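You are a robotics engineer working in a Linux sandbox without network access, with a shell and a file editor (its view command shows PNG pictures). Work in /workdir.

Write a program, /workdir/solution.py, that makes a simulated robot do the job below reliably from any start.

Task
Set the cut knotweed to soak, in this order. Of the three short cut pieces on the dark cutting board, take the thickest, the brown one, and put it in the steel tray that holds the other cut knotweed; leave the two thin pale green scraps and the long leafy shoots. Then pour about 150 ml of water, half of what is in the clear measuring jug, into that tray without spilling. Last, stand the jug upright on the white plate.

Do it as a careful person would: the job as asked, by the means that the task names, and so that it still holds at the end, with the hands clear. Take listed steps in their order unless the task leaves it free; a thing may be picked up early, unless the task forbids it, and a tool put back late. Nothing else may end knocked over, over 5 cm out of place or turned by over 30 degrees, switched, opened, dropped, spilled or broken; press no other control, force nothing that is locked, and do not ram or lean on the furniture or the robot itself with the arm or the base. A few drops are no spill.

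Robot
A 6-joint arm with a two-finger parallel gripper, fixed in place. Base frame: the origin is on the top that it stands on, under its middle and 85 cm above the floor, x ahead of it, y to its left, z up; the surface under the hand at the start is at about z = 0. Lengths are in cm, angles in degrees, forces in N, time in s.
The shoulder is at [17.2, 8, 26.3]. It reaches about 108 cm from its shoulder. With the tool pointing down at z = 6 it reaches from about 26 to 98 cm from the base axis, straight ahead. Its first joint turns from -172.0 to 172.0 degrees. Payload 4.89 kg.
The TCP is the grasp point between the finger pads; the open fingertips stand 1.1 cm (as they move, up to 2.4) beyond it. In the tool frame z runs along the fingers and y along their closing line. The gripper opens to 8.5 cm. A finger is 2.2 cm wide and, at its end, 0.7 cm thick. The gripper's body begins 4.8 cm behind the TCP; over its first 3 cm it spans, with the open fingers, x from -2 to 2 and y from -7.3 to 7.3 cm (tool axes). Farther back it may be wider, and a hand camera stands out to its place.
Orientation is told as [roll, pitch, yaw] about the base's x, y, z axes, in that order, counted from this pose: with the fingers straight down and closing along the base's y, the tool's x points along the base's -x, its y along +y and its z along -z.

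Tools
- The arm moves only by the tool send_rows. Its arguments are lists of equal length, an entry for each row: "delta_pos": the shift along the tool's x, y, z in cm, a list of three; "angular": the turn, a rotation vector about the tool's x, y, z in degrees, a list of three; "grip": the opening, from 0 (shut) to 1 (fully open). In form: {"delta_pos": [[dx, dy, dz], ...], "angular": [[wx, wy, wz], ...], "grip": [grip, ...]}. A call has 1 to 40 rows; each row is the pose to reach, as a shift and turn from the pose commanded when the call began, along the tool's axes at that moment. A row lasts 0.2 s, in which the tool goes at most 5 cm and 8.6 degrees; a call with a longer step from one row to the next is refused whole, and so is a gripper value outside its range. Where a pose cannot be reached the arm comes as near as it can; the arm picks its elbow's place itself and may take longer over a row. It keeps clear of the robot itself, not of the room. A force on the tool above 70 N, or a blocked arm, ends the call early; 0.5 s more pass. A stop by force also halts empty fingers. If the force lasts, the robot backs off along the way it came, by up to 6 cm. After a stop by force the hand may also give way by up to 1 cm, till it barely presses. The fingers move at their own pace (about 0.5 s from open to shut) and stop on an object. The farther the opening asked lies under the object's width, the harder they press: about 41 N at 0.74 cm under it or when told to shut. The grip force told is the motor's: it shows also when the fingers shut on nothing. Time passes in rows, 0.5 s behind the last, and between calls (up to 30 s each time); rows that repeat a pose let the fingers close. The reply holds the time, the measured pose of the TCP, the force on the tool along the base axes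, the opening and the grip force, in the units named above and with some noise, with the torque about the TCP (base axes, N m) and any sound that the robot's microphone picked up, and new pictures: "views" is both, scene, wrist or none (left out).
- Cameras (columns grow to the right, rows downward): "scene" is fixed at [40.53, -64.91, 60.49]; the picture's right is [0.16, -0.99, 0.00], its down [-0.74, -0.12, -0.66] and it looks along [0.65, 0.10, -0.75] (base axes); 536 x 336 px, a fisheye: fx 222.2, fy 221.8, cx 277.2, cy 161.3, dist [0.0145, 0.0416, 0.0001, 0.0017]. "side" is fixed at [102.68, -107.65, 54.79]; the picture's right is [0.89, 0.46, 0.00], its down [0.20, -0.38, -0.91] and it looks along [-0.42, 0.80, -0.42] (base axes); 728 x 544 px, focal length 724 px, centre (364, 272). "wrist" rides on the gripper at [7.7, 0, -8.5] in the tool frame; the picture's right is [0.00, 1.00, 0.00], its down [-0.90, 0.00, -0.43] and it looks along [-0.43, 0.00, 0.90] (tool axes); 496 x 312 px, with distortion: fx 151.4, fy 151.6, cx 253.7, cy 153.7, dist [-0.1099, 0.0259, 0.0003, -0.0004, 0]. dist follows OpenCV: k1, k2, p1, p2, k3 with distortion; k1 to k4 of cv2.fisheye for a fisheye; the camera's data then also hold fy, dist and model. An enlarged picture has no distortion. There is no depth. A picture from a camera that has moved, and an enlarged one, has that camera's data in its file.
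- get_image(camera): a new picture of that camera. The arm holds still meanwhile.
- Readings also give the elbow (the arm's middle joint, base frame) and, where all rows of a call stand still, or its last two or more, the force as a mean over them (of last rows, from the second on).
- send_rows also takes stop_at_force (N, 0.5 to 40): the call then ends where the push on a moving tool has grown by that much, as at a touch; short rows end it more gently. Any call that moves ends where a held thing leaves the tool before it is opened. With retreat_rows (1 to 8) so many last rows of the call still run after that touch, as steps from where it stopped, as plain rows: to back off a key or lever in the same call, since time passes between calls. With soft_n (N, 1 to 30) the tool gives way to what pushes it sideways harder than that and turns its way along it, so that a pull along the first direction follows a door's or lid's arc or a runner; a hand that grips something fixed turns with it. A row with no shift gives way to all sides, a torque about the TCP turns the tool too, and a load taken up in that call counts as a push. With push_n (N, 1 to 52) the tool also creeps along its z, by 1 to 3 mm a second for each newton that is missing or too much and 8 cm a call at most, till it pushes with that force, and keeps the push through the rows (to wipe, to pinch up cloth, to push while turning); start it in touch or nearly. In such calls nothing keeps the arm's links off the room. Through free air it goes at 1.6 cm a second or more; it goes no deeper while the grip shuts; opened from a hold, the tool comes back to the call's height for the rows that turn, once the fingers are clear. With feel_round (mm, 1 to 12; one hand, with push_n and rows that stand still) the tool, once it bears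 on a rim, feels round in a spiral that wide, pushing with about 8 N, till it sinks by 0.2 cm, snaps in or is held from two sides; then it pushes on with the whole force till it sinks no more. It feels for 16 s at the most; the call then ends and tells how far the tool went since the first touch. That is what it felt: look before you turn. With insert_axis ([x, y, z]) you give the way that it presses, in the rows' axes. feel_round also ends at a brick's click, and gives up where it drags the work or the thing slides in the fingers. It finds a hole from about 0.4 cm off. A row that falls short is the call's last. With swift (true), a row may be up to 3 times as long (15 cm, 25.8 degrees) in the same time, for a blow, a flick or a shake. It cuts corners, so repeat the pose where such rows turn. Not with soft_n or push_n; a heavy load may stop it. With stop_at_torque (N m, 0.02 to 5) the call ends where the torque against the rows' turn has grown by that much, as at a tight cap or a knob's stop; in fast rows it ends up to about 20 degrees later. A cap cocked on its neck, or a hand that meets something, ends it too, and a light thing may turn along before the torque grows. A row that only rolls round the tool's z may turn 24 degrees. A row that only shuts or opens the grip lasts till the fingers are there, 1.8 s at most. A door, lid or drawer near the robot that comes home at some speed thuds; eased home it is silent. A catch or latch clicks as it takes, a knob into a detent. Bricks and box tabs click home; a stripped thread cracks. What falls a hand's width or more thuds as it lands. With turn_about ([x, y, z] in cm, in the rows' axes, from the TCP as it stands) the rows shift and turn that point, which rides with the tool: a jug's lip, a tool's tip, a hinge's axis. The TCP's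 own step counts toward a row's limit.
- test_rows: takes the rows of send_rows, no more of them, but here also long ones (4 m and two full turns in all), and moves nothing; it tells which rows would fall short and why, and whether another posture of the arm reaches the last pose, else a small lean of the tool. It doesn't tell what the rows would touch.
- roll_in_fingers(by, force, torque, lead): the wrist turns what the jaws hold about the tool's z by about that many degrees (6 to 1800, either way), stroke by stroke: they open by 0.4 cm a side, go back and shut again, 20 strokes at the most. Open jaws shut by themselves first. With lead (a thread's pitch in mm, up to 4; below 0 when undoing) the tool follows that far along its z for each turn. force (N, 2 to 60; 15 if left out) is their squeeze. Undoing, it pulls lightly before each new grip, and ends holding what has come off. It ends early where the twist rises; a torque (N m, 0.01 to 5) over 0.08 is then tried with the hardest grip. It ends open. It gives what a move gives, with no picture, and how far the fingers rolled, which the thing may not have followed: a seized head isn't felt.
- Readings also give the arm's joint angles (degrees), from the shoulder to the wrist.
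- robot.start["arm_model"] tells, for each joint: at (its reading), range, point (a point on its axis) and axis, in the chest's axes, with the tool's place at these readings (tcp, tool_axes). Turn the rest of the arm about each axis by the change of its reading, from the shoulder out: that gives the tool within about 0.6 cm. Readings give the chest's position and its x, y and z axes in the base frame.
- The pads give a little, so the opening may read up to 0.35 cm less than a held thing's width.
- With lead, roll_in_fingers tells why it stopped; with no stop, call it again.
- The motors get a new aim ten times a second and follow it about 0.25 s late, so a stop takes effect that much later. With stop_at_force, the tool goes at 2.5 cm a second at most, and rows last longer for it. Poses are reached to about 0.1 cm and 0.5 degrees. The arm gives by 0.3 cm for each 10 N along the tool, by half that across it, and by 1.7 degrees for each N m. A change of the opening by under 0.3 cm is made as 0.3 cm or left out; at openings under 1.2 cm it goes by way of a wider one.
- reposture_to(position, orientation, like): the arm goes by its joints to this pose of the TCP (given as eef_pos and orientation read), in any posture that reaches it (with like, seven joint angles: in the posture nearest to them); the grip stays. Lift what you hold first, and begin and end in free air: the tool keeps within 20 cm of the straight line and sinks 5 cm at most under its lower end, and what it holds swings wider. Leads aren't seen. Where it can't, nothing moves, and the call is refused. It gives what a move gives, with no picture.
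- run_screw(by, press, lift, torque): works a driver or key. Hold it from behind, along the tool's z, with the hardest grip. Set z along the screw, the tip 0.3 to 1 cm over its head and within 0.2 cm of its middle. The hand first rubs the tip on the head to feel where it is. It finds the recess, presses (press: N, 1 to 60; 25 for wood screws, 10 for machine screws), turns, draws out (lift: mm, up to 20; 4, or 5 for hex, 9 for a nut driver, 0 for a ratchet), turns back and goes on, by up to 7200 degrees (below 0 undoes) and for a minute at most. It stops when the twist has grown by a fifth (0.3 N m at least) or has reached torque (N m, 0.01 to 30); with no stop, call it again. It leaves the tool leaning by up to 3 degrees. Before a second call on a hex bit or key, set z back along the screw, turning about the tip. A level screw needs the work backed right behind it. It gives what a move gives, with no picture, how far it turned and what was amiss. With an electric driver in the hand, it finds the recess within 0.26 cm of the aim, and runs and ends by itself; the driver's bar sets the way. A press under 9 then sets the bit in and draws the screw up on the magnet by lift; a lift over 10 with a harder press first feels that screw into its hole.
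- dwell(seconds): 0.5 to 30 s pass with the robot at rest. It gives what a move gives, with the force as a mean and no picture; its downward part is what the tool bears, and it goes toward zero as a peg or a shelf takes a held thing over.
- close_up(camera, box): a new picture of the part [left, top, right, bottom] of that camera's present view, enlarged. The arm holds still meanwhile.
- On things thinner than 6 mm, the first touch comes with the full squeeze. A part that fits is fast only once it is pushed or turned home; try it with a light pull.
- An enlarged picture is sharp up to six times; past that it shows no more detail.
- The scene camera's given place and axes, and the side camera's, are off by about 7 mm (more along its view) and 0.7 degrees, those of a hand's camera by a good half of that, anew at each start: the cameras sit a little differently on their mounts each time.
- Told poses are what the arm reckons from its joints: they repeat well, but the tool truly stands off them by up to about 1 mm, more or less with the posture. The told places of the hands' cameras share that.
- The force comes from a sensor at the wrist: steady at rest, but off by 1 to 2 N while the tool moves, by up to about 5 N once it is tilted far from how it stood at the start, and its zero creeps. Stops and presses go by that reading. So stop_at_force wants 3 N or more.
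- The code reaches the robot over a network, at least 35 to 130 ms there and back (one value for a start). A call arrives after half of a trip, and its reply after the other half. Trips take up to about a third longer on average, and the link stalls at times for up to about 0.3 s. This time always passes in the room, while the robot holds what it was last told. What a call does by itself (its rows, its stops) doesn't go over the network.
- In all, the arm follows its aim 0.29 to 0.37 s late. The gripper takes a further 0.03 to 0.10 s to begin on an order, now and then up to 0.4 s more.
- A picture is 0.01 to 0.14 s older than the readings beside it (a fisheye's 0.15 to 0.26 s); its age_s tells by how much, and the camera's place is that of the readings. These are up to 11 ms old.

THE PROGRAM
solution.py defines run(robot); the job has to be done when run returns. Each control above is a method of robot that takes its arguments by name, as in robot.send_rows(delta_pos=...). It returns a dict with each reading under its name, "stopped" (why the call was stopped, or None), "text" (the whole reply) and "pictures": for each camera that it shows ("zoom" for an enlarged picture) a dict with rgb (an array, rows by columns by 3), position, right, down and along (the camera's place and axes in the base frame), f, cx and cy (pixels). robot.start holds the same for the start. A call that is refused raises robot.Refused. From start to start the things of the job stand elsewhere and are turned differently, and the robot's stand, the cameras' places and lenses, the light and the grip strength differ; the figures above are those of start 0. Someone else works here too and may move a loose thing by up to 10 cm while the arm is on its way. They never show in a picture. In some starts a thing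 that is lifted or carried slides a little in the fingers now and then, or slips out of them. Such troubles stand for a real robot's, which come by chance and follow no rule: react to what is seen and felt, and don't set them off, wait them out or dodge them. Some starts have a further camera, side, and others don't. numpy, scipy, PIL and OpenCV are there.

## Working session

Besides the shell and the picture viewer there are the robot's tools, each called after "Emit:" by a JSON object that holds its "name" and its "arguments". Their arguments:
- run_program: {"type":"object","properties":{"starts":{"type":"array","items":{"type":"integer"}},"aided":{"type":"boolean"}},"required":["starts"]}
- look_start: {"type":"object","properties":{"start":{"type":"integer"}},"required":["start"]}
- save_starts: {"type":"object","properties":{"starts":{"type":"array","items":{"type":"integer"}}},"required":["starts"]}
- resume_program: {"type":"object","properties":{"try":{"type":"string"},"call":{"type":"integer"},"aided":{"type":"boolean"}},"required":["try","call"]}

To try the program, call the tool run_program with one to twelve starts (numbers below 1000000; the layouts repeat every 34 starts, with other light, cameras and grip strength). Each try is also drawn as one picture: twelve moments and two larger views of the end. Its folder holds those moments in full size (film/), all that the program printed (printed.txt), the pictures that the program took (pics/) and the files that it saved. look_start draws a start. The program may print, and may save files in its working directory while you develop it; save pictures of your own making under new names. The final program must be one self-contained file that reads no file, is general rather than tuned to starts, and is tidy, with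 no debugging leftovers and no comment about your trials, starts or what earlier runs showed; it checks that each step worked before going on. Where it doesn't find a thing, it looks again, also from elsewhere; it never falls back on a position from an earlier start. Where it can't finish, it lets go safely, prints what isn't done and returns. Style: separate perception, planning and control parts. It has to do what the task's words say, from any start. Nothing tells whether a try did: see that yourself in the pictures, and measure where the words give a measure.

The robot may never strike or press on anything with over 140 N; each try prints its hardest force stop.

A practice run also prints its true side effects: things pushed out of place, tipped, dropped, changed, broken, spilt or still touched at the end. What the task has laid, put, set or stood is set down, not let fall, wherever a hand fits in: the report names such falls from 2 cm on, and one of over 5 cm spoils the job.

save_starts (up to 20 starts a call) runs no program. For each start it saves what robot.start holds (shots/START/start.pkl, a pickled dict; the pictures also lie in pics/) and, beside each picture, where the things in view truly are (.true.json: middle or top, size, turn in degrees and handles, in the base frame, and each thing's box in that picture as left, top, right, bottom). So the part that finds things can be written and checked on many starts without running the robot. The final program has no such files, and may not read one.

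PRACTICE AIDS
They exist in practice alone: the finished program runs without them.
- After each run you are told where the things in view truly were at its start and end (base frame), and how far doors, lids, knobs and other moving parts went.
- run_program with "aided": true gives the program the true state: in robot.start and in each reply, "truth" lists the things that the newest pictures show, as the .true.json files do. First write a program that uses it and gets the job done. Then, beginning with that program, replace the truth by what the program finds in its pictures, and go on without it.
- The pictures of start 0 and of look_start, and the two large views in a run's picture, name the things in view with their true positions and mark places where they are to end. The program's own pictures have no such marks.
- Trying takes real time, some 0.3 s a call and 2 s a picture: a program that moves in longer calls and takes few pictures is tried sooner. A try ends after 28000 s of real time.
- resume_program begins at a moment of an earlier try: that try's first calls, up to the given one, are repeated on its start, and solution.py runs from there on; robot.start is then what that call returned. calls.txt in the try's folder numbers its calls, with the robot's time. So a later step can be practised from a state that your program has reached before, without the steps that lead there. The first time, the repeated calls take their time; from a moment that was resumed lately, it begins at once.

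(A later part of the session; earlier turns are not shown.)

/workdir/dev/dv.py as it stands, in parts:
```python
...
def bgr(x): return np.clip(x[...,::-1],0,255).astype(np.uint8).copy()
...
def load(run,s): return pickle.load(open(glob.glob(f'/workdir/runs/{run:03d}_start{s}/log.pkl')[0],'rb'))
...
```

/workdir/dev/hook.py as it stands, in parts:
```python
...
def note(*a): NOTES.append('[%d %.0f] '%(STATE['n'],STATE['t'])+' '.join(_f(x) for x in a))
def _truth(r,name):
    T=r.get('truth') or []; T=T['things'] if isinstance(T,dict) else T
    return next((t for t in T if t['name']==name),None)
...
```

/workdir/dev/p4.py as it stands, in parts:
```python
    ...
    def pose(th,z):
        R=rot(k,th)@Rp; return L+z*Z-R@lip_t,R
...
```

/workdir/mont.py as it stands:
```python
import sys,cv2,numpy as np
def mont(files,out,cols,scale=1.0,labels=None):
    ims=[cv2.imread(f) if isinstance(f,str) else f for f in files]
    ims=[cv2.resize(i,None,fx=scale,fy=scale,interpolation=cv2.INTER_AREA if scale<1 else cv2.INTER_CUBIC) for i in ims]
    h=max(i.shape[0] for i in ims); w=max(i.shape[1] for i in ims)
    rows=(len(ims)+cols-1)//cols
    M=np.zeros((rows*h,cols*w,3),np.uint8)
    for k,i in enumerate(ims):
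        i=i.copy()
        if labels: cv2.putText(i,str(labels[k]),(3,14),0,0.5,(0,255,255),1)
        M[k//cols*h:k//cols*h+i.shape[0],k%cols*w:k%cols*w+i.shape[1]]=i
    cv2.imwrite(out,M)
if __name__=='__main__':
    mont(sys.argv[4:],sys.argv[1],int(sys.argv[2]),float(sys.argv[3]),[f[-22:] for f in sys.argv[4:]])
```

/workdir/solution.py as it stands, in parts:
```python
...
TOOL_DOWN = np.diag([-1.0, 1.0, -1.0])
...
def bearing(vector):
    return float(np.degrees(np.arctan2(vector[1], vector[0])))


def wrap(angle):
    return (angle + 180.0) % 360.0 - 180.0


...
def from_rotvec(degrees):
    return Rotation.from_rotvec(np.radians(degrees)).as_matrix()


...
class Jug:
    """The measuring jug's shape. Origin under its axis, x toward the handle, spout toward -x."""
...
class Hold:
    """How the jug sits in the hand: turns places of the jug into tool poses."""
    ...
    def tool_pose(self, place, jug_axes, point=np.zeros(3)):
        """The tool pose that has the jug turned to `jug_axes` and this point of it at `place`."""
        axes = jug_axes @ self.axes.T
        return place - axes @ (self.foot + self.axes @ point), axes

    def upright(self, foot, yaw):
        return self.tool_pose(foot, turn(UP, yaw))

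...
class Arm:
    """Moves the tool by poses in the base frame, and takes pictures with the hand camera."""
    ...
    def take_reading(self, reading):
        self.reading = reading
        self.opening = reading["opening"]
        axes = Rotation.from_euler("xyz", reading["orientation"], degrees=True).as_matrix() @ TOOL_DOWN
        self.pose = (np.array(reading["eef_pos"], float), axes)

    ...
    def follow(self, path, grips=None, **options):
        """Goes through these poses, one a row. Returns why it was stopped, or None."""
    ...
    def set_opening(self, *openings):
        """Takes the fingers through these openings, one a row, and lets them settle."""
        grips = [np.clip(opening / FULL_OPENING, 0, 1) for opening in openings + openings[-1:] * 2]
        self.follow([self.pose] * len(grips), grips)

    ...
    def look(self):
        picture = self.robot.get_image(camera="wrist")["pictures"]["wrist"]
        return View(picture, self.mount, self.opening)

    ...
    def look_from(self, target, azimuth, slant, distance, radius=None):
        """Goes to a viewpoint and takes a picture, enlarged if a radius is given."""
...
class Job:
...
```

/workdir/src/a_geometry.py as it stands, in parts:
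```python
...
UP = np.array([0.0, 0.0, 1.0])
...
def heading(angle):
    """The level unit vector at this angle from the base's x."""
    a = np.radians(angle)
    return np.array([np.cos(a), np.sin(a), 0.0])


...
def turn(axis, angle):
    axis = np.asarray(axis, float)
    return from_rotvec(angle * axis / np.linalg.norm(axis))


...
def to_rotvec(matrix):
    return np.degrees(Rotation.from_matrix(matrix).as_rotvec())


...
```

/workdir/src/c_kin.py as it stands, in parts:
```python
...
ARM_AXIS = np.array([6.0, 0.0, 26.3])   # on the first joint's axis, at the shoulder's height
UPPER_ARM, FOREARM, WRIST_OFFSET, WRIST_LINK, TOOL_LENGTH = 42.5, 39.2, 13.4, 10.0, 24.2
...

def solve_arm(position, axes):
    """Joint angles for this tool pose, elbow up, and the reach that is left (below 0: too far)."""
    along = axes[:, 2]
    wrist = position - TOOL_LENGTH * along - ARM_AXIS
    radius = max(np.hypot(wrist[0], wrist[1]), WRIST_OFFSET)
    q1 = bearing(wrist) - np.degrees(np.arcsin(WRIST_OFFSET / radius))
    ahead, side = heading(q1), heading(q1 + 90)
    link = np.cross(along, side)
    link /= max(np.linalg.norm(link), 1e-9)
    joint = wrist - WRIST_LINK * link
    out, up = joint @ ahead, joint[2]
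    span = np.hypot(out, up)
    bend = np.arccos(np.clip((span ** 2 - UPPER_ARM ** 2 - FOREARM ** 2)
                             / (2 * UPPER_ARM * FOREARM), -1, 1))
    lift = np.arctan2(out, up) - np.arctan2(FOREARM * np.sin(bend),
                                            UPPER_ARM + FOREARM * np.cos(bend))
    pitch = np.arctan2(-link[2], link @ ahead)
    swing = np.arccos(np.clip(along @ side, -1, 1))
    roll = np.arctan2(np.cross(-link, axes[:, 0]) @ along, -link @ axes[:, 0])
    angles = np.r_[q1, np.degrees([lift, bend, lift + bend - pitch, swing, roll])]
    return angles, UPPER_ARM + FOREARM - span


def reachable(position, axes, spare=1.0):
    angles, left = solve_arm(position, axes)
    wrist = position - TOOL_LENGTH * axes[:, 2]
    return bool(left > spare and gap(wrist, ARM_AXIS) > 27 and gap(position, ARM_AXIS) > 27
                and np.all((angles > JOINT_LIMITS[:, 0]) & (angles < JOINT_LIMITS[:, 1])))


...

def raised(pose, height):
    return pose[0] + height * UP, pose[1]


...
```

Emit:
{"name": "run_program", "arguments": {"starts": [49,51,48,54,55,56], "aided": true}}

```text
start 49: the program ran to its end; ended at 179 s after 125 calls; force stops 0; side effects: none; picture: runs/013_start49/film.png
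truly, at the start (base frame, cm): knotweed piece middle [60.9, -13.8, 2.6], turned 125.0 degrees; steel tray middle [82.6, -6.6, 2.6], turned -52.0 degrees; measuring jug middle [59.3, -55.8, 7.3], turned -10.0 degrees; side plate middle [32.0, -35.4, 1.0], turned 38.0 degrees; leafy tip of the slender knotweed shoot middle [62.7, -8.2, 3.4], turned 159.0 degrees; sixth length of the stout knotweed shoot middle [62.0, -8.9, 2.6], turned 136.0 degrees; fifth length of the stout knotweed shoot middle [65.6, -12.2, 2.7], turned 140.0 degrees; fifth length of the slender knotweed shoot middle [67.5, -11.3, 2.5], turned 135.0 degrees; fourth length of the split knotweed shoot middle [66.9, -5.9, 2.5], turned 123.0 degrees; leafy tip of the stout knotweed shoot middle [58.7, -4.5, 2.8], turned 134.0 degrees; fourth length of the stout knotweed shoot middle [69.0, -15.3, 2.8], turned 133.0 degrees; fourth length of the slender knotweed shoot middle [69.6, -13.4, 2.5], turned 135.0 degrees; third length of the split knotweed shoot middle [70.5, -10.5, 2.6], turned 131.0 degrees; fifth length of the split knotweed shoot middle [65.1, -2.9, 2.4], turned 113.0 degrees; third length of the slender knotweed shoot middle [72.7, -16.8, 2.6], turned 130.0 degrees; leafy tip of the split knotweed shoot middle [63.8, 1.6, 2.9], turned 112.0 degrees
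truly, at the end (base frame, cm): knotweed piece middle [83.3, -2.4, 1.5], turned 34.0 degrees; steel tray middle [82.6, -6.5, 2.6], turned -52.0 degrees; measuring jug middle [32.8, -36.9, 7.9], turned -51.0 degrees; side plate middle [32.0, -35.4, 1.0], turned 38.0 degrees; kitchen scale tare button middle [26.1, 0.6, 1.9], slid to -0.0 (shut 0.0, open 0.2)
truly, parts that move: kitchen scale tare button slides from 0 (shut) to 2 (open) mm: -0 at the start, -0 to -0 on the way, -0 at the end

start 51: the program ran to its end; ended at 176 s after 127 calls; force stops 0; side effects: none; picture: runs/013_start51/film.png
truly, at the start (base frame, cm): knotweed piece middle [55.9, -14.9, 2.6], turned 80.0 degrees; steel tray middle [79.0, -3.1, 2.6], turned -53.0 degrees; measuring jug middle [65.7, -56.6, 7.3], turned -133.0 degrees; side plate middle [32.7, -33.1, 1.0], turned 118.0 degrees; thin knotweed offcut middle [61.8, -20.4, 2.3], turned 126.0 degrees; knotweed stub middle [65.9, -22.2, 2.3], turned 143.0 degrees; cutting board middle [64.4, -14.2, 1.0], turned -51.0 degrees; second length of the stout knotweed shoot middle [72.1, -19.9, 2.8], turned 127.0 degrees; third length of the stout knotweed shoot middle [68.8, -15.7, 2.8], turned 130.0 degrees; fourth length of the stout knotweed shoot middle [65.5, -11.8, 2.8], turned 133.0 degrees; fifth length of the stout knotweed shoot middle [62.1, -8.7, 2.7], turned 140.0 degrees; second length of the slender knotweed shoot middle [73.2, -18.1, 2.7], turned 131.0 degrees; butt end of the stout knotweed shoot middle [77.3, -25.1, 2.8], turned 141.0 degrees; fourth length of the slender knotweed shoot middle [66.0, -9.9, 2.5], turned 135.0 degrees; sixth length of the stout knotweed shoot middle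 [58.5, -5.4, 2.6], turned 136.0 degrees; leafy tip of the slender knotweed shoot middle [59.1, -4.7, 3.4], turned 159.0 degrees
truly, at the end (base frame, cm): knotweed piece middle [79.1, 1.8, 1.6], turned 22.0 degrees; steel tray middle [79.1, -3.0, 2.6], turned -52.0 degrees; measuring jug middle [33.5, -34.8, 7.9], turned -59.0 degrees; side plate middle [32.7, -33.1, 1.0], turned 119.0 degrees; kitchen scale tare button middle [22.6, 4.2, 1.9], slid to -0.0 (shut 0.0, open 0.2); thin knotweed offcut middle [61.8, -20.4, 2.3], turned 126.0 degrees
truly, parts that move: induction plate heat dial turns from 210 (shut) to 0 (open) degrees: 210 at the start, 210 to 210 on the way, 210 at the end; kitchen scale tare button slides from 0 (shut) to 2 (open) mm: -0 at the start, -0 to -0 on the way, -0 at the end

start 48: the program ran to its end; ended at 241 s after 165 calls; force stops 0; side effects: none; picture: runs/013_start48/film.png
truly, at the start (base frame, cm): knotweed piece middle [52.3, -11.2, 2.6], turned 17.0 degrees; steel tray middle [82.6, -6.6, 2.6], turned -52.0 degrees; measuring jug middle [75.7, -72.0, 7.3], turned 174.0 degrees; side plate middle [39.3, -39.9, 1.0], turned 33.0 degrees; kitchen scale tare button middle [26.1, 0.6, 1.9], slid to -0.0 (shut 0.0, open 0.2); thin knotweed offcut middle [65.3, -23.9, 2.3], turned 126.0 degrees; leafy tip of the stout knotweed shoot middle [58.7, -4.5, 2.8], turned 134.0 degrees; sixth length of the stout knotweed shoot middle [62.0, -8.9, 2.6], turned 136.0 degrees; leafy tip of the slender knotweed shoot middle [62.7, -8.2, 3.4], turned 159.0 degrees
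truly, at the end (base frame, cm): knotweed piece middle [83.0, -1.7, 1.6], turned 38.0 degrees; steel tray middle [82.6, -6.5, 2.6], turned -52.0 degrees; measuring jug middle [40.2, -41.2, 7.9], turned -53.0 degrees; side plate middle [39.3, -39.9, 1.0], turned 33.0 degrees; thin knotweed offcut middle [65.3, -23.9, 2.3], turned 126.0 degrees; knotweed stub middle [69.5, -25.7, 2.3], turned 143.0 degrees; sixth length of the stout knotweed shoot middle [62.0, -8.9, 2.6], turned 136.0 degrees; leafy tip of the slender knotweed shoot middle [62.7, -8.2, 3.4], turned 159.0 degrees; fifth length of the stout knotweed shoot middle [65.6, -12.2, 2.7], turned 140.0 degrees; leafy tip of the stout knotweed shoot middle [58.7, -4.5, 2.8], turned 134.0 degrees; cutting board middle [68.0, -17.7, 1.0], turned -51.0 degrees; fourth length of the stout knotweed shoot middle [69.0, -15.3, 2.8], turned 133.0 degrees
truly, parts that move: kitchen scale tare button slides from 0 (shut) to 2 (open) mm: -0 at the start, -0 to -0 on the way, -0 at the end; induction plate heat dial turns from 210 (shut) to 0 (open) degrees: 210 at the start, 210 to 210 on the way, 210 at the end

start 54: the program ran to its end; ended at 266 s after 172 calls; force stops 0; side effects: none; picture: runs/013_start54/film.png
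truly, at the start (base frame, cm): knotweed piece middle [76.9, -30.7, 2.6], turned 130.0 degrees; steel tray middle [82.6, -6.6, 2.6], turned -52.0 degrees; measuring jug middle [68.3, -77.4, 7.3], turned -45.0 degrees; side plate middle [43.2, -47.6, 1.0], turned 60.0 degrees; thin knotweed offcut middle [65.3, -23.9, 2.3], turned 126.0 degrees; knotweed stub middle [69.5, -25.7, 2.3], turned 143.0 degrees; fourth length of the stout knotweed shoot middle [69.0, -15.3, 2.8], turned 133.0 degrees; fifth length of the stout knotweed shoot middle [65.6, -12.2, 2.7], turned 140.0 degrees; cutting board middle [68.0, -17.7, 1.0], turned -51.0 degrees; third length of the stout knotweed shoot middle [72.3, -19.2, 2.8], turned 130.0 degrees; leafy tip of the slender knotweed shoot middle [62.7, -8.2, 3.4], turned 159.0 degrees; sixth length of the stout knotweed shoot middle [62.0, -8.9, 2.6], turned 136.0 degrees; fourth length of the slender knotweed shoot middle [69.6, -13.4, 2.5], turned 135.0 degrees; sixth length of the slender knotweed shoot middle [65.8, -10.0, 2.6], turned 152.0 degrees; fifth length of the slender knotweed shoot middle [67.5, -11.3, 2.5], turned 135.0 degrees; third length of the slender knotweed shoot middle [72.7, -16.8, 2.6], turned 130.0 degrees
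truly, at the end (base frame, cm): knotweed piece middle [82.1, -0.8, 1.6], turned 31.0 degrees; steel tray middle [82.6, -6.5, 2.6], turned -52.0 degrees; measuring jug middle [44.3, -49.0, 7.9], turned -48.0 degrees; side plate middle [43.2, -47.6, 1.0], turned 60.0 degrees; thin knotweed offcut middle [65.3, -23.9, 2.3], turned 126.0 degrees; knotweed stub middle [69.5, -25.7, 2.3], turned 143.0 degrees; cutting board middle [68.0, -17.7, 1.0], turned -51.0 degrees
truly, parts that move: induction plate heat dial turns from 210 (shut) to 0 (open) degrees: 210 at the start, 210 to 210 on the way, 210 at the end

start 55: the program ran to its end; ended at 244 s after 158 calls; force stops 0; side effects: none; picture: runs/013_start55/film.png
truly, at the start (base frame, cm): knotweed piece middle [66.3, -31.3, 2.6], turned 132.0 degrees; steel tray middle [82.6, -6.6, 2.6], turned -53.0 degrees; measuring jug middle [84.0, -51.3, 7.3], turned -144.0 degrees; side plate middle [34.0, -31.7, 1.0], turned 150.0 degrees
truly, at the end (base frame, cm): knotweed piece middle [82.6, -1.8, 1.6], turned -150.0 degrees; steel tray middle [82.6, -6.6, 2.6], turned -52.0 degrees; measuring jug middle [34.7, -33.1, 7.9], turned -56.0 degrees; side plate middle [34.0, -31.7, 1.0], turned 150.0 degrees; kitchen scale tare button middle [26.1, 0.6, 1.9], slid to -0.0 (shut 0.0, open 0.2); thin knotweed offcut middle [65.3, -23.9, 2.3], turned 126.0 degrees
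truly, parts that move: induction plate heat dial turns from 210 (shut) to 0 (open) degrees: 210 at the start, 210 to 210 on the way, 210 at the end; kitchen scale tare button slides from 0 (shut) to 2 (open) mm: -0 at the start, -0 to -0 on the way, -0 at the end

start 56: the program ran to its end; ended at 29 s after 15 calls; force stops 0; side effects: none; picture: runs/013_start56/film.png
truly, at the start (base frame, cm): knotweed piece middle [45.5, -4.4, 2.6], turned -134.0 degrees; steel tray middle [72.0, 4.0, 2.6], turned -52.0 degrees; measuring jug middle [75.8, -70.0, 7.3], turned -119.0 degrees; side plate middle [35.1, -36.9, 1.0], turned -61.0 degrees; thin knotweed offcut middle [54.7, -13.3, 2.3], turned 126.0 degrees; leafy tip of the slender knotweed shoot middle [52.1, 2.4, 3.4], turned 159.0 degrees; fifth length of the stout knotweed shoot middle [55.0, -1.6, 2.7], turned 140.0 degrees; sixth length of the stout knotweed shoot middle [51.4, 1.7, 2.6], turned 136.0 degrees; knotweed stub middle [58.9, -15.1, 2.3], turned 143.0 degrees; fourth length of the stout knotweed shoot middle [58.4, -4.7, 2.8], turned 133.0 degrees; cutting board middle [57.4, -7.1, 1.0], turned -51.0 degrees; leafy tip of the stout knotweed shoot middle [48.0, 6.1, 2.8], turned 134.0 degrees; fifth length of the slender knotweed shoot middle [56.8, -0.7, 2.5], turned 135.0 degrees; fourth length of the slender knotweed shoot middle [59.0, -2.8, 2.5], turned 135.0 degrees; third length of the stout knotweed shoot middle [61.7, -8.6, 2.8], turned 130.0 degrees; third length of the slender knotweed shoot middle [62.1, -6.2, 2.6], turned 130.0 degrees
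truly, at the end (base frame, cm): knotweed piece middle [45.5, -4.4, 2.6], turned -134.0 degrees; steel tray middle [72.0, 4.0, 2.6], turned -52.0 degrees; measuring jug middle [75.8, -70.0, 7.3], turned -119.0 degrees; side plate middle [35.1, -36.9, 1.0], turned -61.0 degrees; fourth length of the stout knotweed shoot middle [58.4, -4.7, 2.8], turned 133.0 degrees; third length of the stout knotweed shoot middle [61.7, -8.6, 2.8], turned 130.0 degrees; third length of the slender knotweed shoot middle [62.1, -6.2, 2.6], turned 130.0 degrees; fourth length of the slender knotweed shoot middle [59.0, -2.8, 2.5], turned 135.0 degrees; fifth length of the stout knotweed shoot middle [55.0, -1.6, 2.7], turned 140.0 degrees; fifth length of the slender knotweed shoot middle [56.8, -0.7, 2.5], turned 135.0 degrees; third length of the split knotweed shoot middle [59.9, 0.1, 2.6], turned 131.0 degrees; second length of the split knotweed shoot middle [65.6, -5.5, 2.7], turned 139.0 degrees; sixth length of the slender knotweed shoot middle [55.2, 0.6, 2.6], turned 152.0 degrees; leafy tip of the slender knotweed shoot middle [52.1, 2.4, 3.4], turned 159.0 degrees; second length of the stout knotweed shoot middle [65.0, -12.8, 2.8], turned 127.0 degrees; second length of the slender knotweed shoot middle [66.2, -11.0, 2.7], turned 131.0 degrees
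CRASH .py", line 1325, in put_piece_in_tray
    if self.pick_piece(piece) and self.lay_piece() is not None and self.piece_is_in_tray():
       ~~~~~~~~~~~~~~~^^^^^^^
  File "solution.py", line 1251, in pick_piece
    raise Trouble("the piece is out of reach")
<run_path>.Trouble: the piece is out of reach
```

```bash
cd /workdir && cat > dev/sl.py <<'E'
import sys,re,glob
for d in sys.argv[1:]:
    print('==',d); last=None
    for l in open(f'/workdir/runs/{d}/notes.txt'):
        m=re.match(r'\[(\d+) (\d+)\]\s+f z(\S+) \[(.*?)\] tilt (\S+) vs (\S+) yaw (\S+) open (\S+)',l)
        if m:
            v=[float(x) for x in m[4].split()]
            if last is None or abs(v[2]-last)>0.15: print('  ',m[1],'t',m[2],'z',m[3],v,'tilt',m[5],m[6],'yaw',m[7],'open',m[8]); last=v[2]
        elif re.search('gripped|down|STOP|reach|shift|Trouble| jug \[',l): print(l.strip()[:150])
E
python3 dev/sl.py 013_start{49,51,48,54,55}; cat runs/013_start56/notes.txt | head -8
```

```text
== 013_start49
[21 40] gripped 1.31 28.80
[27 52] piece down True [0.01 0.01 0.02] 1.31 [0.2 0.  0.7]
[42 72] jug [ 57.73 -55.5  -10.     4.37   0.  ] 0.41 0.29 304.94
[48 87] jug gripped 4.88 39.90 [ 1.4 -0.2  2.7] [ 0.08 -0.08  0.07]
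   51 t 90 z 3 [0.36, -0.16, -1.99] tilt 2 0.22 yaw 0.20 open 4.83
[114 161] jug down True [ 0.01 -0.05  2.1 ] 4.83 [ 0.4  0.4 -1.6]
   116 t 163 z 3 [0.41, -0.12, -2.15] tilt 0 0.10 yaw 1.50 open 6.88
out of reach, approached as far as the arm can: row 7 (row 7: the arm would meet the robot's body; short by 1.6 cm and 4.0 degrees)
[125 179] jug [ 31.7  -35.58 -52.     2.23   0.65] 0.36 0.32 136.38
== 013_start51
[21 38] gripped 1.36 19.50
[27 50] piece down True [-0.01  0.03 -0.02] 1.32 [0.3 0.3 0.5]
[42 71] jug [  66.7   -55.56 -132.38    4.36    0.  ] 0.40 0.29 304.13
[48 82] jug gripped 4.88 32.90 [-0.9 -0.2 -0.5] [-0.06 -0.03  0.05]
   51 t 84 z 3 [0.22, -0.02, 0.06] tilt 1 0.36 yaw -0.62 open 4.88
   58 t 91 z 8 [0.19, -0.16, -0.41] tilt 1 0.14 yaw -2.62 open 4.88
   106 t 151 z 8 [0.33, -0.23, -0.97] tilt 2 0.20 yaw -6.42 open 4.76
[116 159] jug down True [-0.08  0.03  1.05] 4.76 [-0.5 -0.2 -2.5]
out of reach, approached as far as the arm can: row 7 (row 7: the arm would meet the robot's body; short by 1.4 cm and 4.0 degrees)
[127 176] jug [ 32.7  -33.63 -58.88   2.44   0.65] 0.36 0.31 152.49
== 013_start48
[21 39] gripped 1.33 17.90
[27 51] piece down True [0.01 0.03 0.08] 1.33 [ 0.3 -0.2  0.3]
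[42 72] jug [ 77.25 -72.14 174.75   4.33   0.  ] 0.36 0.26 301.70
[42 72] shift 1.50 [-6.  6.  0.] -15 lean 25.23
[48 88] jug gripped 0.59 24.40 [ 1.  -2.8  2.2] [ 0.01 -0.07  0.02]
   50 t 89 z 1 [-0.18, -0.02, -0.03] tilt 1 0.31 yaw 2.29 open 0.59
[60 99] jug down True [-0.   -0.03 -0.01] 0.59 [ 0.4 -2.2 -0.1]
[70 116] jug [ 71.68 -66.17 163.25   4.3    0.  ] 0.38 0.28 299.27
[76 129] jug gripped 4.91 24.10 [-0.1  1.6  0.5] [-0.06 -0.08  0.02]
[154 224] jug down True [ 0.03 -0.05  0.  ] 4.88 [ 0.1  0.9 -2.9]
[165 241] jug [ 39.33 -40.11 -52.88   2.44   0.65] 0.36 0.31 152.49
== 013_start54
[21 42] gripped 1.32 25.40
[27 55] piece down True [-0.01 -0.06  0.13] 1.32 [0.2 0.7 0.9]
[42 77] jug [ 67.27 -76.49 -44.     4.4    0.  ] 0.38 0.26 307.37
[42 77] shift 1.50 [-6.  8.  0.] 105 lean 15.39
[48 94] jug gripped 0.48 41.00 [-0.4  0.5  0.2] [0.01 0.05 0.05]
   50 t 95 z 1 [0.34, 0.34, -0.01] tilt 0 0.31 yaw 2.92 open 0.48
[66 115] jug down True [0.03 0.   0.01] 0.48 [-0.2  0.7 -2.5]
[75 131] jug [ 61.29 -68.22  64.     4.31   0.  ] 0.38 0.30 300.08
[81 147] jug gripped 4.88 41.40 [-0.5  0.6  0.2] [-0.1   0.05  0.07]
   109 t 183 z 8 [0.21, 0.18, -0.65] tilt 2 0.22 yaw 3.10 open 4.84
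   147 t 234 z 8 [0.21, 0.27, -0.9] tilt 2 0.45 yaw 4.80 open 4.80
[163 252] jug down True [-0.1   0.05  0.94] 4.80 [-0.4  1.3 -1.5]
[172 266] jug [ 43.33 -48.05 -47.25   2.28   0.65] 0.37 0.30 140.21
== 013_start55
[21 42] gripped 1.37 14.80
[27 55] piece down True [-0.   -0.01 -0.36] 1.37 [0.2 0.4 0.1]
[42 77] jug [  85.33  -50.51 -144.38    4.36    0.  ] 0.41 0.27 304.13
[42 77] shift 1.50 [-14.  -6.   0.] 0 lean 3.50
[47 90] jug gripped 0.50 18.80 [-1.4  0.2  0.4] [-0.   -0.02  0.01]
   49 t 92 z 1 [0.01, -0.2, -0.18] tilt 1 0.28 yaw 1.28 open 0.50
   52 t 95 z 2 [0.05, -0.11, -0.51] tilt 1 0.28 yaw 3.28 open 0.50
[59 102] jug down True [-0.04 -0.02  0.56] 0.50 [-0.1  0.  -4.1]
[68 118] jug [  71.23  -56.31 -141.25    4.4     0.  ] 0.43 0.31 307.37
[74 134] jug gripped 5.00 19.20 [-0.6  0.3  0.8] [-0.01  0.01 -0.05]
   77 t 137 z 3 [0.17, 0.04, -0.03] tilt 1 0.41 yaw -0.85 open 5.00
   108 t 176 z 11 [0.03, 0.1, 0.15] tilt 55 56.30 yaw -1.32 open 4.90
   121 t 195 z 10 [0.04, -0.06, -0.55] tilt 37 37.90 yaw -4.21 open 4.82
[146 223] jug down True [ 0.02 -0.03  0.59] 4.82 [ 0.1  0.5 -3. ]
out of reach, approached as far as the arm can: row 7 (row 7: the arm would meet the robot's body; short by 0.6 cm and 2.0 degrees)
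[158 244] jug [ 33.91 -32.   -55.62   2.64   0.65] 0.37 0.31 167.91
[2 2] board [57.44 -7.85  1.9 ] 0.87
[13 22] mount [ 0.1  -0.    0.42 -0.37  0.38  0.38]
[13 22] board [57.39 -7.15  1.9 ] 0.85
[13 22] tray [ 72.     4.07 -52.25   3.92  -7.5   -0.5 ] 0.56
[15 29] piece [45.57 -4.51 45.12] 0.88 0.43
[15 29] Traceback (most recent call last):
  File "solution.py", line 1495, in run
    try: _run(Proxy(robot))/workdir/dev/sl.py:9: SyntaxWarning: invalid escape sequence '\['
  elif re.search('gripped|down|STOP|reach|shift|Trouble| jug \[',l): print(l.strip()[:150])
```

```bash
cd /workdir && cp -r src src_v1 && python3 - <<'E'
p='src/c_kin.py'; s=open(p).read()
s=s.replace('''def reachable(''','''def tool_pose_of(angles):
    q1, lift, bend, q4, swing, roll = angles
    ahead, side = heading(q1), heading(q1 + 90)
    link = turn(side, lift + bend - q4) @ ahead
    along = turn(link, -swing) @ side
    across = turn(along, roll) @ -link
    wrist = (ARM_AXIS + UPPER_ARM * turn(side, lift) @ UP + FOREARM * turn(side, lift + bend) @ UP
             + WRIST_LINK * link + WRIST_OFFSET * side)
    return wrist + TOOL_LENGTH * along, np.stack([across, np.cross(along, across), along], 1)


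def reachable(''',1)
s=s.replace('''def raised(''','''def path_by_joints(start, end):
    """Poses, one a row, along which all joints turn evenly: it can't leave the arm's range."""
    first, last = solve_arm(*start)[0], solve_arm(*end)[0]
    poses = [tool_pose_of(first + share * (last - first)) for share in np.linspace(0, 1, 21)]
    rows = max(max(np.linalg.norm(b[0] - a[0]) / 4.5, np.linalg.norm(to_rotvec(a[1].T @ b[1])) / 7.8)
               for a, b in zip(poses, poses[1:]))
    shares = np.linspace(0, 1, int(20 * rows) + 2)[1:-1]
    return [tool_pose_of(first + share * (last - first)) for share in shares] + [end]


def raised(''',1)
open(p,'w').write(s)
E
python3 - <<'E'
exec(open('/workdir/dev/dv.py').read())
for q in ([-54.5,-7.5,116.6,109.2,90,-54.5],[-30,20,100,30,60,170]):
    p=tool_pose_of(q); print(p[0],solve_arm(*p))
def side_grasp(foot,yaw,hand=1,pitch=5.0,roll=0.0):
    d=heading(yaw-90*hand)
    axes=turn(d,hand*roll)@turn(np.cross(UP,d),pitch)@np.stack([UP,np.cross(d,UP),d],1)
    return foot+9.6*heading(yaw)+10.2*UP,axes
for hand in(1,-1):
  for d in (-110,-90,-70,-50,-30,-10,10):
    g=side_grasp(np.array([66,-56,0.]),d+90*hand,hand,5,0); g2=side_grasp(np.array([66,-56,0.]),d+90*hand,hand,5,20)
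    print(hand,d,*solve_arm(*g),solve_arm(*g2)[0][5], g2[1][:,0]@heading(d+90*hand))
E
```

```text
[ 41.03 -26.03  31.43] (array([-54.5,  -7.5, 116.6, 109.2,  90. , -54.5]), np.float64(38.6772534660882))
[42.59  8.32 36.64] (array([-30.,  20., 100.,  30.,  60., 170.]), np.float64(29.123443703359676))
1 -110 [ -34.38  106.1     0.    176.7   164.79 -161.22] -2.7434883371620344 -144.202539227599 -0.34071865342161006
1 -90 [ -34.7    90.48   36.39  208.13  144.99 -172.83] 4.079034248442824 -153.6655336674794 -0.34071865342161006
1 -70 [ -37.72   80.01   63.01  227.11  122.14 -176.85] 12.02133186760446 -157.21820379771086 -0.3407186534216101
1 -50 [ -43.94   74.65   79.26  238.88   96.04 -179.47] 18.73893470885171 -159.6302954065396 -0.34071865342161006
1 -30 [-52.76  72.39  87.47 244.44  67.34 177.91] 22.625946649965925 -162.1328617340367 -0.3407186534216101
1 -10 [-61.79  72.25  87.79 242.    38.48 173.68] 22.783711587135336 -166.3531154627514 -0.3407186534216102
1 10 [-68.32  72.39  84.4  223.42  12.69 157.14] 21.13580490776762 174.77299136456006 -0.3407186534216101
-1 -110 [ -38.55   77.1    70.55  222.28  160.81 -165.44] 14.974317871892467 175.25580545116867 -0.3407186534216101
-1 -90 [ -45.31   73.83   81.96  238.77  134.48 -175.07] 19.981342315031476 164.93256285112582 -0.34071865342161006
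-1 -70 [ -54.37   72.28   87.92  245.01  105.56 -178.6 ] 22.845902488408164 161.45975620978746 -0.3407186534216101
-1 -50 [-63.14  72.81  85.83 243.51  76.91 178.83] 21.82411578472483 159.04248490105925 -0.34071865342161006
-1 -30 [-69.08  75.71  75.69 234.97  51.1  175.95] 17.1512696416615 156.41880149091 -0.3407186534216101
-1 -10 [-71.53  81.63  58.33 219.56  28.87 170.87] 10.339347638010253 152.00514718451032 -0.3407186534216101
-1 10 [-71.16  87.79  40.56 188.7   10.15 150.74] 5.055588784667407 136.37410908970108 -0.3407186534216102
```

```bash
cd /workdir && python3 - <<'E'
p='src/c_kin.py'; s=open(p).read()
s=s.replace('def solve_arm(position, axes):','def solve_arm(position, axes, wrist_side=1):')
s=s.replace('link = np.cross(along, side)\n','link = wrist_side * np.cross(along, side)\n')
s=s.replace('swing = np.arccos(np.clip(along @ side, -1, 1))','swing = wrist_side * np.arccos(np.clip(along @ side, -1, 1))')
s=s.replace('''    return angles, UPPER_ARM''','''    angles[3] = 103 + wrap(angles[3] - 103)
    return angles, UPPER_ARM''')
s=s.replace('''def path_by_joints(start, end):''','''def path_by_joints(start, end, wrist_side=1):''').replace('solve_arm(*start)[0], solve_arm(*end)[0]','solve_arm(*start, wrist_side)[0], solve_arm(*end, wrist_side)[0]')
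open(p,'w').write(s)
E
cat > dev/exp_b.py <<'E'

def side_grasp(foot,yaw,hand=1,pitch=0.0):
    d=heading(yaw-90*hand)
    axes=turn(d,-hand*1.5)@turn(np.cross(UP,d),pitch)@np.stack([UP,np.cross(d,UP),d],1)
    return foot+9.6*heading(yaw)+10.2*UP,axes
def line(a,b,step,ts=6.0,ease=False):
    rv=to_rotvec(b[1]@a[1].T); n=max(1,int(np.ceil(max(np.linalg.norm(b[0]-a[0])/step,np.linalg.norm(rv)/ts)*(1.57 if ease else 1))))
    S=np.arange(1,n+1)/n
    if ease: S=(1-np.cos(np.pi*S))/2
    return [(a[0]+s*(b[0]-a[0]),from_rotvec(s*rv)@a[1]) for s in S]+[b]
def ori(axes): return Rotation.from_matrix(axes@TOOL_DOWN.T).as_euler('xyz',degrees=True).tolist()
def run(robot):
    arm=Arm(robot); job=Job(arm)
    T=lambda n:_truth(robot.get_image(camera='scene'),n) or _truth(robot.get_image(camera='wrist'),n)
    arm.look_from(np.array([68,-60,0.]),140,30,40)
    t=_truth(robot.get_image(camera='wrist'),'measuring jug')
    ax=np.array(t['centre'])-1.35*heading(t['yaw']); jug=Jug([ax[0],ax[1],t['yaw'],4.3,0,0,0])
    az=bearing(jug.foot-ARM_AXIS)
    hand=min((1,-1),key=lambda h:abs(wrap(jug.yaw-90*h-az)))
    g=side_grasp(jug.foot,jug.yaw,hand,PITCH); d=g[1][:,2]
    hover=(g[0]-9*d+16*UP,g[1])
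    q=solve_arm(*hover,-1)[0]; note('hand',hand,q,solve_arm(*g,-1))
    try:
        arm.take_reading(robot.reposture_to(position=hover[0].tolist(),orientation=ori(hover[1]),like=[q[0],q[1],0,*q[2:]]))
        note('direct',arm.reading['text'][:500])
    except robot.Refused as e:
        note('refused',str(e)[:300])
        a=np.array([q[0],20,80,60,25,0]); b=a*[1,1,1,1,-1,1]
        arm.follow(path_by_joints(arm.pose,tool_pose_of(a)))
        p=tool_pose_of(b)
        arm.take_reading(robot.reposture_to(position=p[0].tolist(),orientation=ori(p[1]),like=[b[0],b[1],0,*b[2:]]))
        note('staged',arm.reading['text'][:500])
        arm.follow(path_by_joints(arm.pose,hover,-1))
    def go(p,step=3,op=None,ease=False,**k):
        P=line(arm.pose,p,step,ease=ease); r=arm.follow(P,None if op is None else [op/8.5]*len(P),**k)
        note('go',r,arm.pose[0]-p[0],arm.reading['ft_force'],arm.reading['torque'],arm.opening,arm.reading['grip_force']); return r
    go((g[0]-9*d,g[1]),op=2.6); arm.look()
    go(g,0.4,stop_at_force=5); arm.look(); robot.close_up(camera='scene',box=[200,100,536,336])
    arm.set_opening(2.0,1.4,0,0); note('gripped',arm.opening,arm.reading['grip_force'],arm.reading['ft_force'])
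    job.hold=h=Hold(arm.pose,jug)
    go(h.upright(jug.foot+8*UP,jug.yaw),1.0,ease=True); arm.look()
    for k in range(5):
        go(h.upright(np.array([64,-24,8.]),-20+90*hand),2.0,ease=True)
        if k%2==0:
            for tl in (45,0): go(h.tool_pose(np.array([64,-24,12.]),turn(UP,-20+90*hand)@turn([0,1,0],-tl)),2.0,ease=True)
        go(h.upright(jug.foot+8*UP,jug.yaw),2.0,ease=True)
    go(h.upright(jug.foot+3*UP,jug.yaw),1.0)
    go(h.upright(jug.foot-1*UP,jug.yaw),0.16,stop_at_force=4)
    arm.set_opening(1.5,2.0,2.6); job.hold=None
    go((arm.pose[0]-9*d,arm.pose[1]),1.0); arm.look()
PITCH=0.0
E
cat src/*.py dev/exp_b.py dev/hook.py > solution.py
```

```text
(no output)
```

Emit:
{"name": "run_program", "arguments": {"starts": [51,55], "aided": true}}

```text
start 51: the program ran to its end; ended at 2 s after 3 calls; force stops 0; side effects: none; picture: runs/014_start51/film.png
truly, at the start (base frame, cm): knotweed piece middle [55.9, -14.9, 2.6], turned 80.0 degrees; steel tray middle [79.0, -3.1, 2.6], turned -53.0 degrees; measuring jug middle [65.7, -56.6, 7.3], turned -133.0 degrees; side plate middle [32.7, -33.1, 1.0], turned 118.0 degrees; thin knotweed offcut middle [61.8, -20.4, 2.3], turned 126.0 degrees; knotweed stub middle [65.9, -22.2, 2.3], turned 143.0 degrees; cutting board middle [64.4, -14.2, 1.0], turned -51.0 degrees; second length of the stout knotweed shoot middle [72.1, -19.9, 2.8], turned 127.0 degrees; third length of the stout knotweed shoot middle [68.8, -15.7, 2.8], turned 130.0 degrees; fourth length of the stout knotweed shoot middle [65.5, -11.8, 2.8], turned 133.0 degrees; fifth length of the stout knotweed shoot middle [62.1, -8.7, 2.7], turned 140.0 degrees; second length of the slender knotweed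 shoot middle [73.2, -18.1, 2.7], turned 131.0 degrees; butt end of the stout knotweed shoot middle [77.3, -25.1, 2.8], turned 141.0 degrees; fourth length of the slender knotweed shoot middle [66.0, -9.9, 2.5], turned 135.0 degrees; sixth length of the stout knotweed shoot middle [58.5, -5.4, 2.6], turned 136.0 degrees; leafy tip of the slender knotweed shoot middle [59.1, -4.7, 3.4], turned 159.0 degrees
truly, at the end (base frame, cm): knotweed piece middle [55.9, -14.9, 2.6], turned 80.0 degrees; steel tray middle [79.0, -3.1, 2.6], turned -53.0 degrees; measuring jug middle [65.7, -56.6, 7.3], turned -133.0 degrees; side plate middle [32.7, -33.1, 1.0], turned 118.0 degrees; knotweed stub middle [65.9, -22.2, 2.3], turned 143.0 degrees; butt end of the stout knotweed shoot middle [77.3, -25.1, 2.8], turned 141.0 degrees; thin knotweed offcut middle [61.8, -20.4, 2.3], turned 126.0 degrees; butt end of the slender knotweed shoot middle [78.6, -23.7, 2.8], turned 140.0 degrees; second length of the stout knotweed shoot middle [72.1, -19.9, 2.8], turned 127.0 degrees
CRASH "solution.py", line 1533, in _f
    return str(np.array(x)) if isinstance(x,(list,tuple)) else str(x)
               ~~~~~~~~^^^
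ValueError: setting an array element with a sequence. The requested array has an inhomogeneous shape after 1 dimensions. The detected shape was (2,) + inhomogeneous part.

start 55: the program ran to its end; ended at 4 s after 3 calls; force stops 0; side effects: none; picture: runs/014_start55/film.png
truly, at the start (base frame, cm): knotweed piece middle [66.3, -31.3, 2.6], turned 132.0 degrees; steel tray middle [82.6, -6.6, 2.6], turned -53.0 degrees; measuring jug middle [84.0, -51.3, 7.3], turned -144.0 degrees; side plate middle [34.0, -31.7, 1.0], turned 150.0 degrees
truly, at the end (base frame, cm): knotweed piece middle [66.3, -31.3, 2.6], turned 132.0 degrees; steel tray middle [82.6, -6.6, 2.6], turned -53.0 degrees; measuring jug middle [84.0, -51.3, 7.3], turned -144.0 degrees; side plate middle [34.0, -31.7, 1.0], turned 150.0 degrees; knotweed stub middle [69.5, -25.7, 2.3], turned 143.0 degrees; thin knotweed offcut middle [65.3, -23.9, 2.3], turned 126.0 degrees; butt end of the stout knotweed shoot middle [80.9, -28.6, 2.8], turned 141.0 degrees; second length of the stout knotweed shoot middle [75.6, -23.4, 2.8], turned 127.0 degrees; butt end of the slender knotweed shoot middle [82.1, -27.2, 2.8], turned 140.0 degrees; second length of the slender knotweed shoot middle [76.8, -21.7, 2.7], turned 131.0 degrees; third length of the stout knotweed shoot middle [72.3, -19.2, 2.8], turned 130.0 degrees
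CRASH "solution.py", line 1533, in _f
    return str(np.array(x)) if isinstance(x,(list,tuple)) else str(x)
               ~~~~~~~~^^^
ValueError: setting an array element with a sequence. The requested array has an inhomogeneous shape after 1 dimensions. The detected shape was (2,) + inhomogeneous part.
```

```bash
cd /workdir && sed -i 's/return str(np.array(x)) if isinstance(x,(list,tuple)) else str(x)/return "("+" ".join(_f(y) for y in x)+")" if isinstance(x,(list,tuple)) else str(x)/' dev/hook.py && cat src/*.py dev/exp_b.py dev/hook.py > solution.py
```

```text
(no output)
```

Emit:
{"name": "run_program", "arguments": {"starts": [55], "aided": true}}

```text
start 55: the program ran to its end; ended at 140 s after 108 calls; force stops 0; side effects: none; picture: runs/015_start55/film.png
truly, at the start (base frame, cm): knotweed piece middle [66.3, -31.3, 2.6], turned 132.0 degrees; steel tray middle [82.6, -6.6, 2.6], turned -53.0 degrees; measuring jug middle [84.0, -51.3, 7.3], turned -144.0 degrees; side plate middle [34.0, -31.7, 1.0], turned 150.0 degrees
truly, at the end (base frame, cm): knotweed piece middle [66.3, -31.3, 2.6], turned 132.0 degrees; steel tray middle [82.6, -6.6, 2.6], turned -53.0 degrees; measuring jug middle [84.0, -51.7, 7.3], turned -144.0 degrees; side plate middle [34.0, -31.7, 1.0], turned 150.0 degrees; butt end of the stout knotweed shoot middle [80.9, -28.6, 2.8], turned 141.0 degrees; knotweed stub middle [69.5, -25.7, 2.3], turned 143.0 degrees; butt end of the slender knotweed shoot middle [82.1, -27.2, 2.8], turned 140.0 degrees; thin knotweed offcut middle [65.3, -23.9, 2.3], turned 126.0 degrees; second length of the stout knotweed shoot middle [75.6, -23.4, 2.8], turned 127.0 degrees; second length of the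 slender knotweed shoot middle [76.8, -21.7, 2.7], turned 131.0 degrees; butt end of the split knotweed shoot middle [83.6, -22.5, 2.8], turned 140.0 degrees; third length of the stout knotweed shoot middle [72.3, -19.2, 2.8], turned 130.0 degrees; cutting board middle [68.0, -17.7, 1.0], turned -51.0 degrees; third length of the slender knotweed shoot middle [72.7, -16.9, 2.6], turned 130.0 degrees; second length of the split knotweed shoot middle [76.2, -16.2, 2.7], turned 139.0 degrees; fourth length of the stout knotweed shoot middle [69.0, -15.4, 2.8], turned 133.0 degrees
truly, parts that move: induction plate heat dial turns from 210 (shut) to 0 (open) degrees: 210 at the start, 210 to 210 on the way, 210 at the end
```

```bash
cd /workdir && head -24 runs/015_start55/notes.txt | cut -c1-420; sed -i "s/elif re.search('gripped/elif re.search(r'gripped/" dev/sl.py; python3 dev/sl.py 015_start55
```

```text
[3 3] hand -1 [ -42.49   38.56   87.97   36.53 -101.51    1.5 ] ([-44.04  61.63  70.49  42.12 -99.96   1.5 ] 14.95)
[4 8] direct time_s: 8.1
eef_pos: [71.99, -48.88, 26.21]
orientation: [-91.5, 88.3, 34.6]
ft_force: [1.2, -0.8, -0.4]
torque: [-0.12, 0.13, -0.05]
opening: 8.53
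grip_force: 0.2
joint angles: [-42.6, 38.5, 0.0, 88.1, 36.6, -101.4, 1.7]
elbow: [26.01, -17.4, 59.59]
chest position: [0.01, 0.01, 26.29]
chest axes: [[1.0, 0.0, 0.0], [0.0, 1.0, 0.0], [0.0, 0.0, 1.0]]
[5 10] go None [ 0.02  0.01 -0.04] (0.70 -0.90 -0.10) (-0.09 0.13 0.03) 2.59 0.10
[7 16] go None [-0.08 -0.01  0.07] (0.00 -0.50 -0.60) (-0.14 0.11 0.06) 2.59 0.00
[10 19] gripped 0.97 20.40 (0.30 -0.50 -0.40)
[12 22]    f z8 [ 0.22  0.01 -0.14] tilt 1 vs 0.50 yaw -0.00 open 0.97
[12 22] go None [ 0.1   0.05 -0.06] (0.50 -0.80 -5.30) (-0.39 0.42 0.03) 0.97 20.50
[15 26]    f z8 [ 0.19 -0.01 -0.22] tilt 2 vs 0.67 yaw 0.51 open 1.01
[17 28]    f z8 [ 0.22 -0.06 -0.22] tilt 2 vs 0.42 yaw -0.29 open 1.01
[19 30]    f z8 [ 0.22 -0.03 -0.27] tilt 1 vs 0.37 yaw 0.20 open 1.01
[19 30] go None [ 0.12  0.07 -0.02] (-0.80 -0.30 -5.60) (-0.54 0.10 0.16) 1.01 20.60
[21 33]    f z11 [ 0.16 -0.01 -0.12] tilt 43 vs 41.90 yaw 0.66 open 0.97
[23 35]    f z12 [ 0.15 -0.02 -0.03] tilt 46 vs 45.00 yaw -0.28 open 0.97
[23 35] go None [-0.04 -0.03 -0.08] (-1.30 -0.10 -5.00) (-0.27 0.11 0.15) 0.97 20.80
== 015_start55
[10 19] gripped 0.97 20.40 (0.30 -0.50 -0.40)
   12 t 22 z 8 [0.22, 0.01, -0.14] tilt 1 0.50 yaw -0.00 open 0.97
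   31 t 45 z 8 [0.24, -0.41, -0.38] tilt 2 0.20 yaw 1.60 open 1.01
   53 t 73 z 11 [0.16, -0.81, -0.15] tilt 42 41.40 yaw 1.63 open 0.94
   61 t 82 z 10 [0.24, -0.38, -0.37] tilt 6 0.01 yaw 3.40 open 0.97
   85 t 113 z 11 [0.24, -0.46, -0.21] tilt 43 41.80 yaw 5.70 open 0.97
   101 t 132 z 2 [0.15, -0.48, -0.37] tilt 5 0.11 yaw 3.90 open 0.97
   105 t 136 z 1 [0.23, 0.32, -0.6] tilt 0 0.02 yaw -0.20 open 2.59
```

```bash
cd /workdir && grep ' f z' runs/015_start55/notes.txt | awk '{$3="";print}' | cut -c1-90; tail -5 runs/015_start55/notes.txt | cut -c1-200; python3 - <<'E'
exec(open('/workdir/dev/dv.py').read())
L=[e for e in load(15,55) if e['pic'] is not None]
print([e['name'] for e in L])
ims=[bgr(np.asarray(e['pic']['rgb'])) for e in L]
sel=[2,3,4,5,7,8,len(L)-4,len(L)-3,len(L)-1]
mont([cv2.resize(ims[k],(496,312)) for k in sel],'v/a.png',3,1.0,[L[k]['name'] for k in sel])
E
```

```text
[12 22]  z8 [ 0.22 0.01 -0.14] tilt 1 vs 0.50 yaw -0.00 open 0.97
[15 26]  z8 [ 0.19 -0.01 -0.22] tilt 2 vs 0.67 yaw 0.51 open 1.01
[17 28]  z8 [ 0.22 -0.06 -0.22] tilt 2 vs 0.42 yaw -0.29 open 1.01
[19 30]  z8 [ 0.22 -0.03 -0.27] tilt 1 vs 0.37 yaw 0.20 open 1.01
[21 33]  z11 [ 0.16 -0.01 -0.12] tilt 43 vs 41.90 yaw 0.66 open 0.97
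[23 35]  z12 [ 0.15 -0.02 -0.03] tilt 46 vs 45.00 yaw -0.28 open 0.97
[25 38]  z12 [ 0.19 -0.04 -0.12] tilt 5 vs 3.39 yaw 0.31 open 0.97
[27 39]  z12 [ 0.24 -0.03 -0.16] tilt 1 vs 0.16 yaw 0.20 open 1.01
[29 42]  z10 [ 0.23 -0.07 -0.17] tilt 2 vs 0.37 yaw 0.50 open 1.01
[31 45]  z8 [ 0.24 -0.41 -0.38] tilt 2 vs 0.20 yaw 1.60 open 1.01
[33 47]  z8 [ 0.24 -0.47 -0.4 ] tilt 2 vs 0.17 yaw 0.90 open 1.01
[35 50]  z8 [ 0.27 -0.53 -0.46] tilt 2 vs 0.38 yaw 1.61 open 1.01
[37 53]  z8 [ 0.25 -0.88 -0.39] tilt 4 vs 0.32 yaw 1.51 open 0.97
[39 55]  z8 [ 0.24 -0.87 -0.34] tilt 3 vs 0.10 yaw 1.20 open 0.97
[41 58]  z8 [ 0.21 -0.85 -0.35] tilt 3 vs 0.17 yaw 1.50 open 0.97
[43 60]  z8 [ 0.22 -0.83 -0.33] tilt 3 vs 0.42 yaw 1.09 open 0.97
[45 62]  z8 [ 0.17 -0.91 -0.33] tilt 3 vs 0.20 yaw 1.70 open 0.97
[47 65]  z8 [ 0.18 -0.9 -0.33] tilt 3 vs 0.23 yaw 1.50 open 0.97
[49 68]  z8 [ 0.18 -0.84 -0.33] tilt 4 vs 0.35 yaw 1.71 open 0.97
[51 70]  z8 [ 0.21 -0.84 -0.32] tilt 4 vs 0.40 yaw 1.31 open 0.97
[53 73]  z11 [ 0.16 -0.81 -0.15] tilt 42 vs 41.40 yaw 1.63 open 0.94
[55 74]  z12 [ 0.14 -0.9 -0.23] tilt 45 vs 44.60 yaw 1.62 open 0.94
[57 77]  z12 [ 0.22 -0.8 -0.26] tilt 5 vs 3.49 yaw 1.11 open 0.97
[59 79]  z12 [ 0.13 -0.81 -0.25] tilt 3 vs 0.40 yaw 1.20 open 0.97
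[61 82]  z10 [ 0.24 -0.38 -0.37] tilt 6 vs 0.01 yaw 3.40 open 0.97
[63 85]  z8 [ 0.19 -0.43 -0.34] tilt 5 vs 0.19 yaw 4.20 open 0.97
[65 87]  z8 [ 0.22 -0.53 -0.32] tilt 5 vs 0.30 yaw 3.80 open 0.97
[67 90]  z8 [ 0.19 -0.42 -0.36] tilt 6 vs 0.16 yaw 3.70 open 0.97
[69 92]  z8 [ 0.2 -0.43 -0.39] tilt 5 vs 0.01 yaw 3.50 open 0.97
[71 94]  z8 [ 0.22 -0.43 -0.33] tilt 5 vs 0.37 yaw 4.10 open 0.97
[73 98]  z8 [ 0.19 -0.43 -0.3 ] tilt 5 vs 0.52 yaw 4.50 open 0.97
[75 100]  z8 [ 0.15 -0.48 -0.33] tilt 5 vs 0.46 yaw 4.49 open 0.97
[77 102]  z8 [ 0.17 -0.42 -0.31] tilt 5 vs 0.36 yaw 3.90 open 0.97
[79 105]  z8 [ 0.21 -0.46 -0.35] tilt 6 vs 0.28 yaw 4.40 open 0.97
[81 108]  z8 [ 0.17 -0.42 -0.31] tilt 6 vs 0.36 yaw 4.51 open 0.97
[83 110]  z8 [ 0.24 -0.36 -0.34] tilt 5 vs 0.10 yaw 4.10 open 0.97
[85 113]  z11 [ 0.24 -0.46 -0.21] tilt 43 vs 41.80 yaw 5.70 open 0.97
[87 114]  z12 [ 0.17 -0.46 -0.17] tilt 46 vs 44.80 yaw 5.80 open 0.97
[89 117]  z12 [ 0.25 -0.45 -0.34] tilt 7 vs 3.40 yaw 4.30 open 0.97
[91 119]  z12 [ 0.21 -0.38 -0.34] tilt 5 vs 0.20 yaw 4.20 open 0.97
[93 122]  z10 [ 0.16 -0.41 -0.32] tilt 5 vs 0.41 yaw 4.60 open 0.97
[95 125]  z8 [ 0.17 -0.5 -0.34] tilt 5 vs 0.11 yaw 4.50 open 0.97
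[97 127]  z8 [ 0.19 -0.43 -0.31] tilt 5 vs 0.10 yaw 3.90 open 0.97
[99 129]  z3 [ 0.21 -0.44 -0.32] tilt 5 vs 0.11 yaw 3.90 open 0.97
[101 132]  z2 [ 0.15 -0.48 -0.37] tilt 5 vs 0.11 yaw 3.90 open 0.97
[103 134]  z1 [ 0.23 -0.52 -0.25] tilt 5 vs 0.50 yaw 3.90 open 0.97
[105 136]  z1 [ 0.23 0.32 -0.6 ] tilt 0 vs 0.02 yaw -0.20 open 2.59
[101 132]    f z2 [ 0.15 -0.48 -0.37] tilt 5 vs 0.11 yaw 3.90 open 0.97
[103 134]    f z1 [ 0.23 -0.52 -0.25] tilt 5 vs 0.50 yaw 3.90 open 0.97
[103 134] go stopped in row 8: the force on the tool changed by as much as was asked; the commanded pose now lies on the row's line, as far along as the tool got [-0.02 -0.01  1.61] (0.40 -0.90 -3.30)
[105 136]    f z1 [ 0.23  0.32 -0.6 ] tilt 0 vs 0.02 yaw -0.20 open 2.59
[107 140] go None [0.   0.01 0.06] (0.90 -0.70 -1.00) (-0.18 0.06 -0.01) 2.59 0.10
['2', '3', '6', '8', '9', '12', '13', '15', '21', '27', '33', '39', '45', '51', '57', '63', '69', '75', '81', '87', '93', '99', '105', '108']
```

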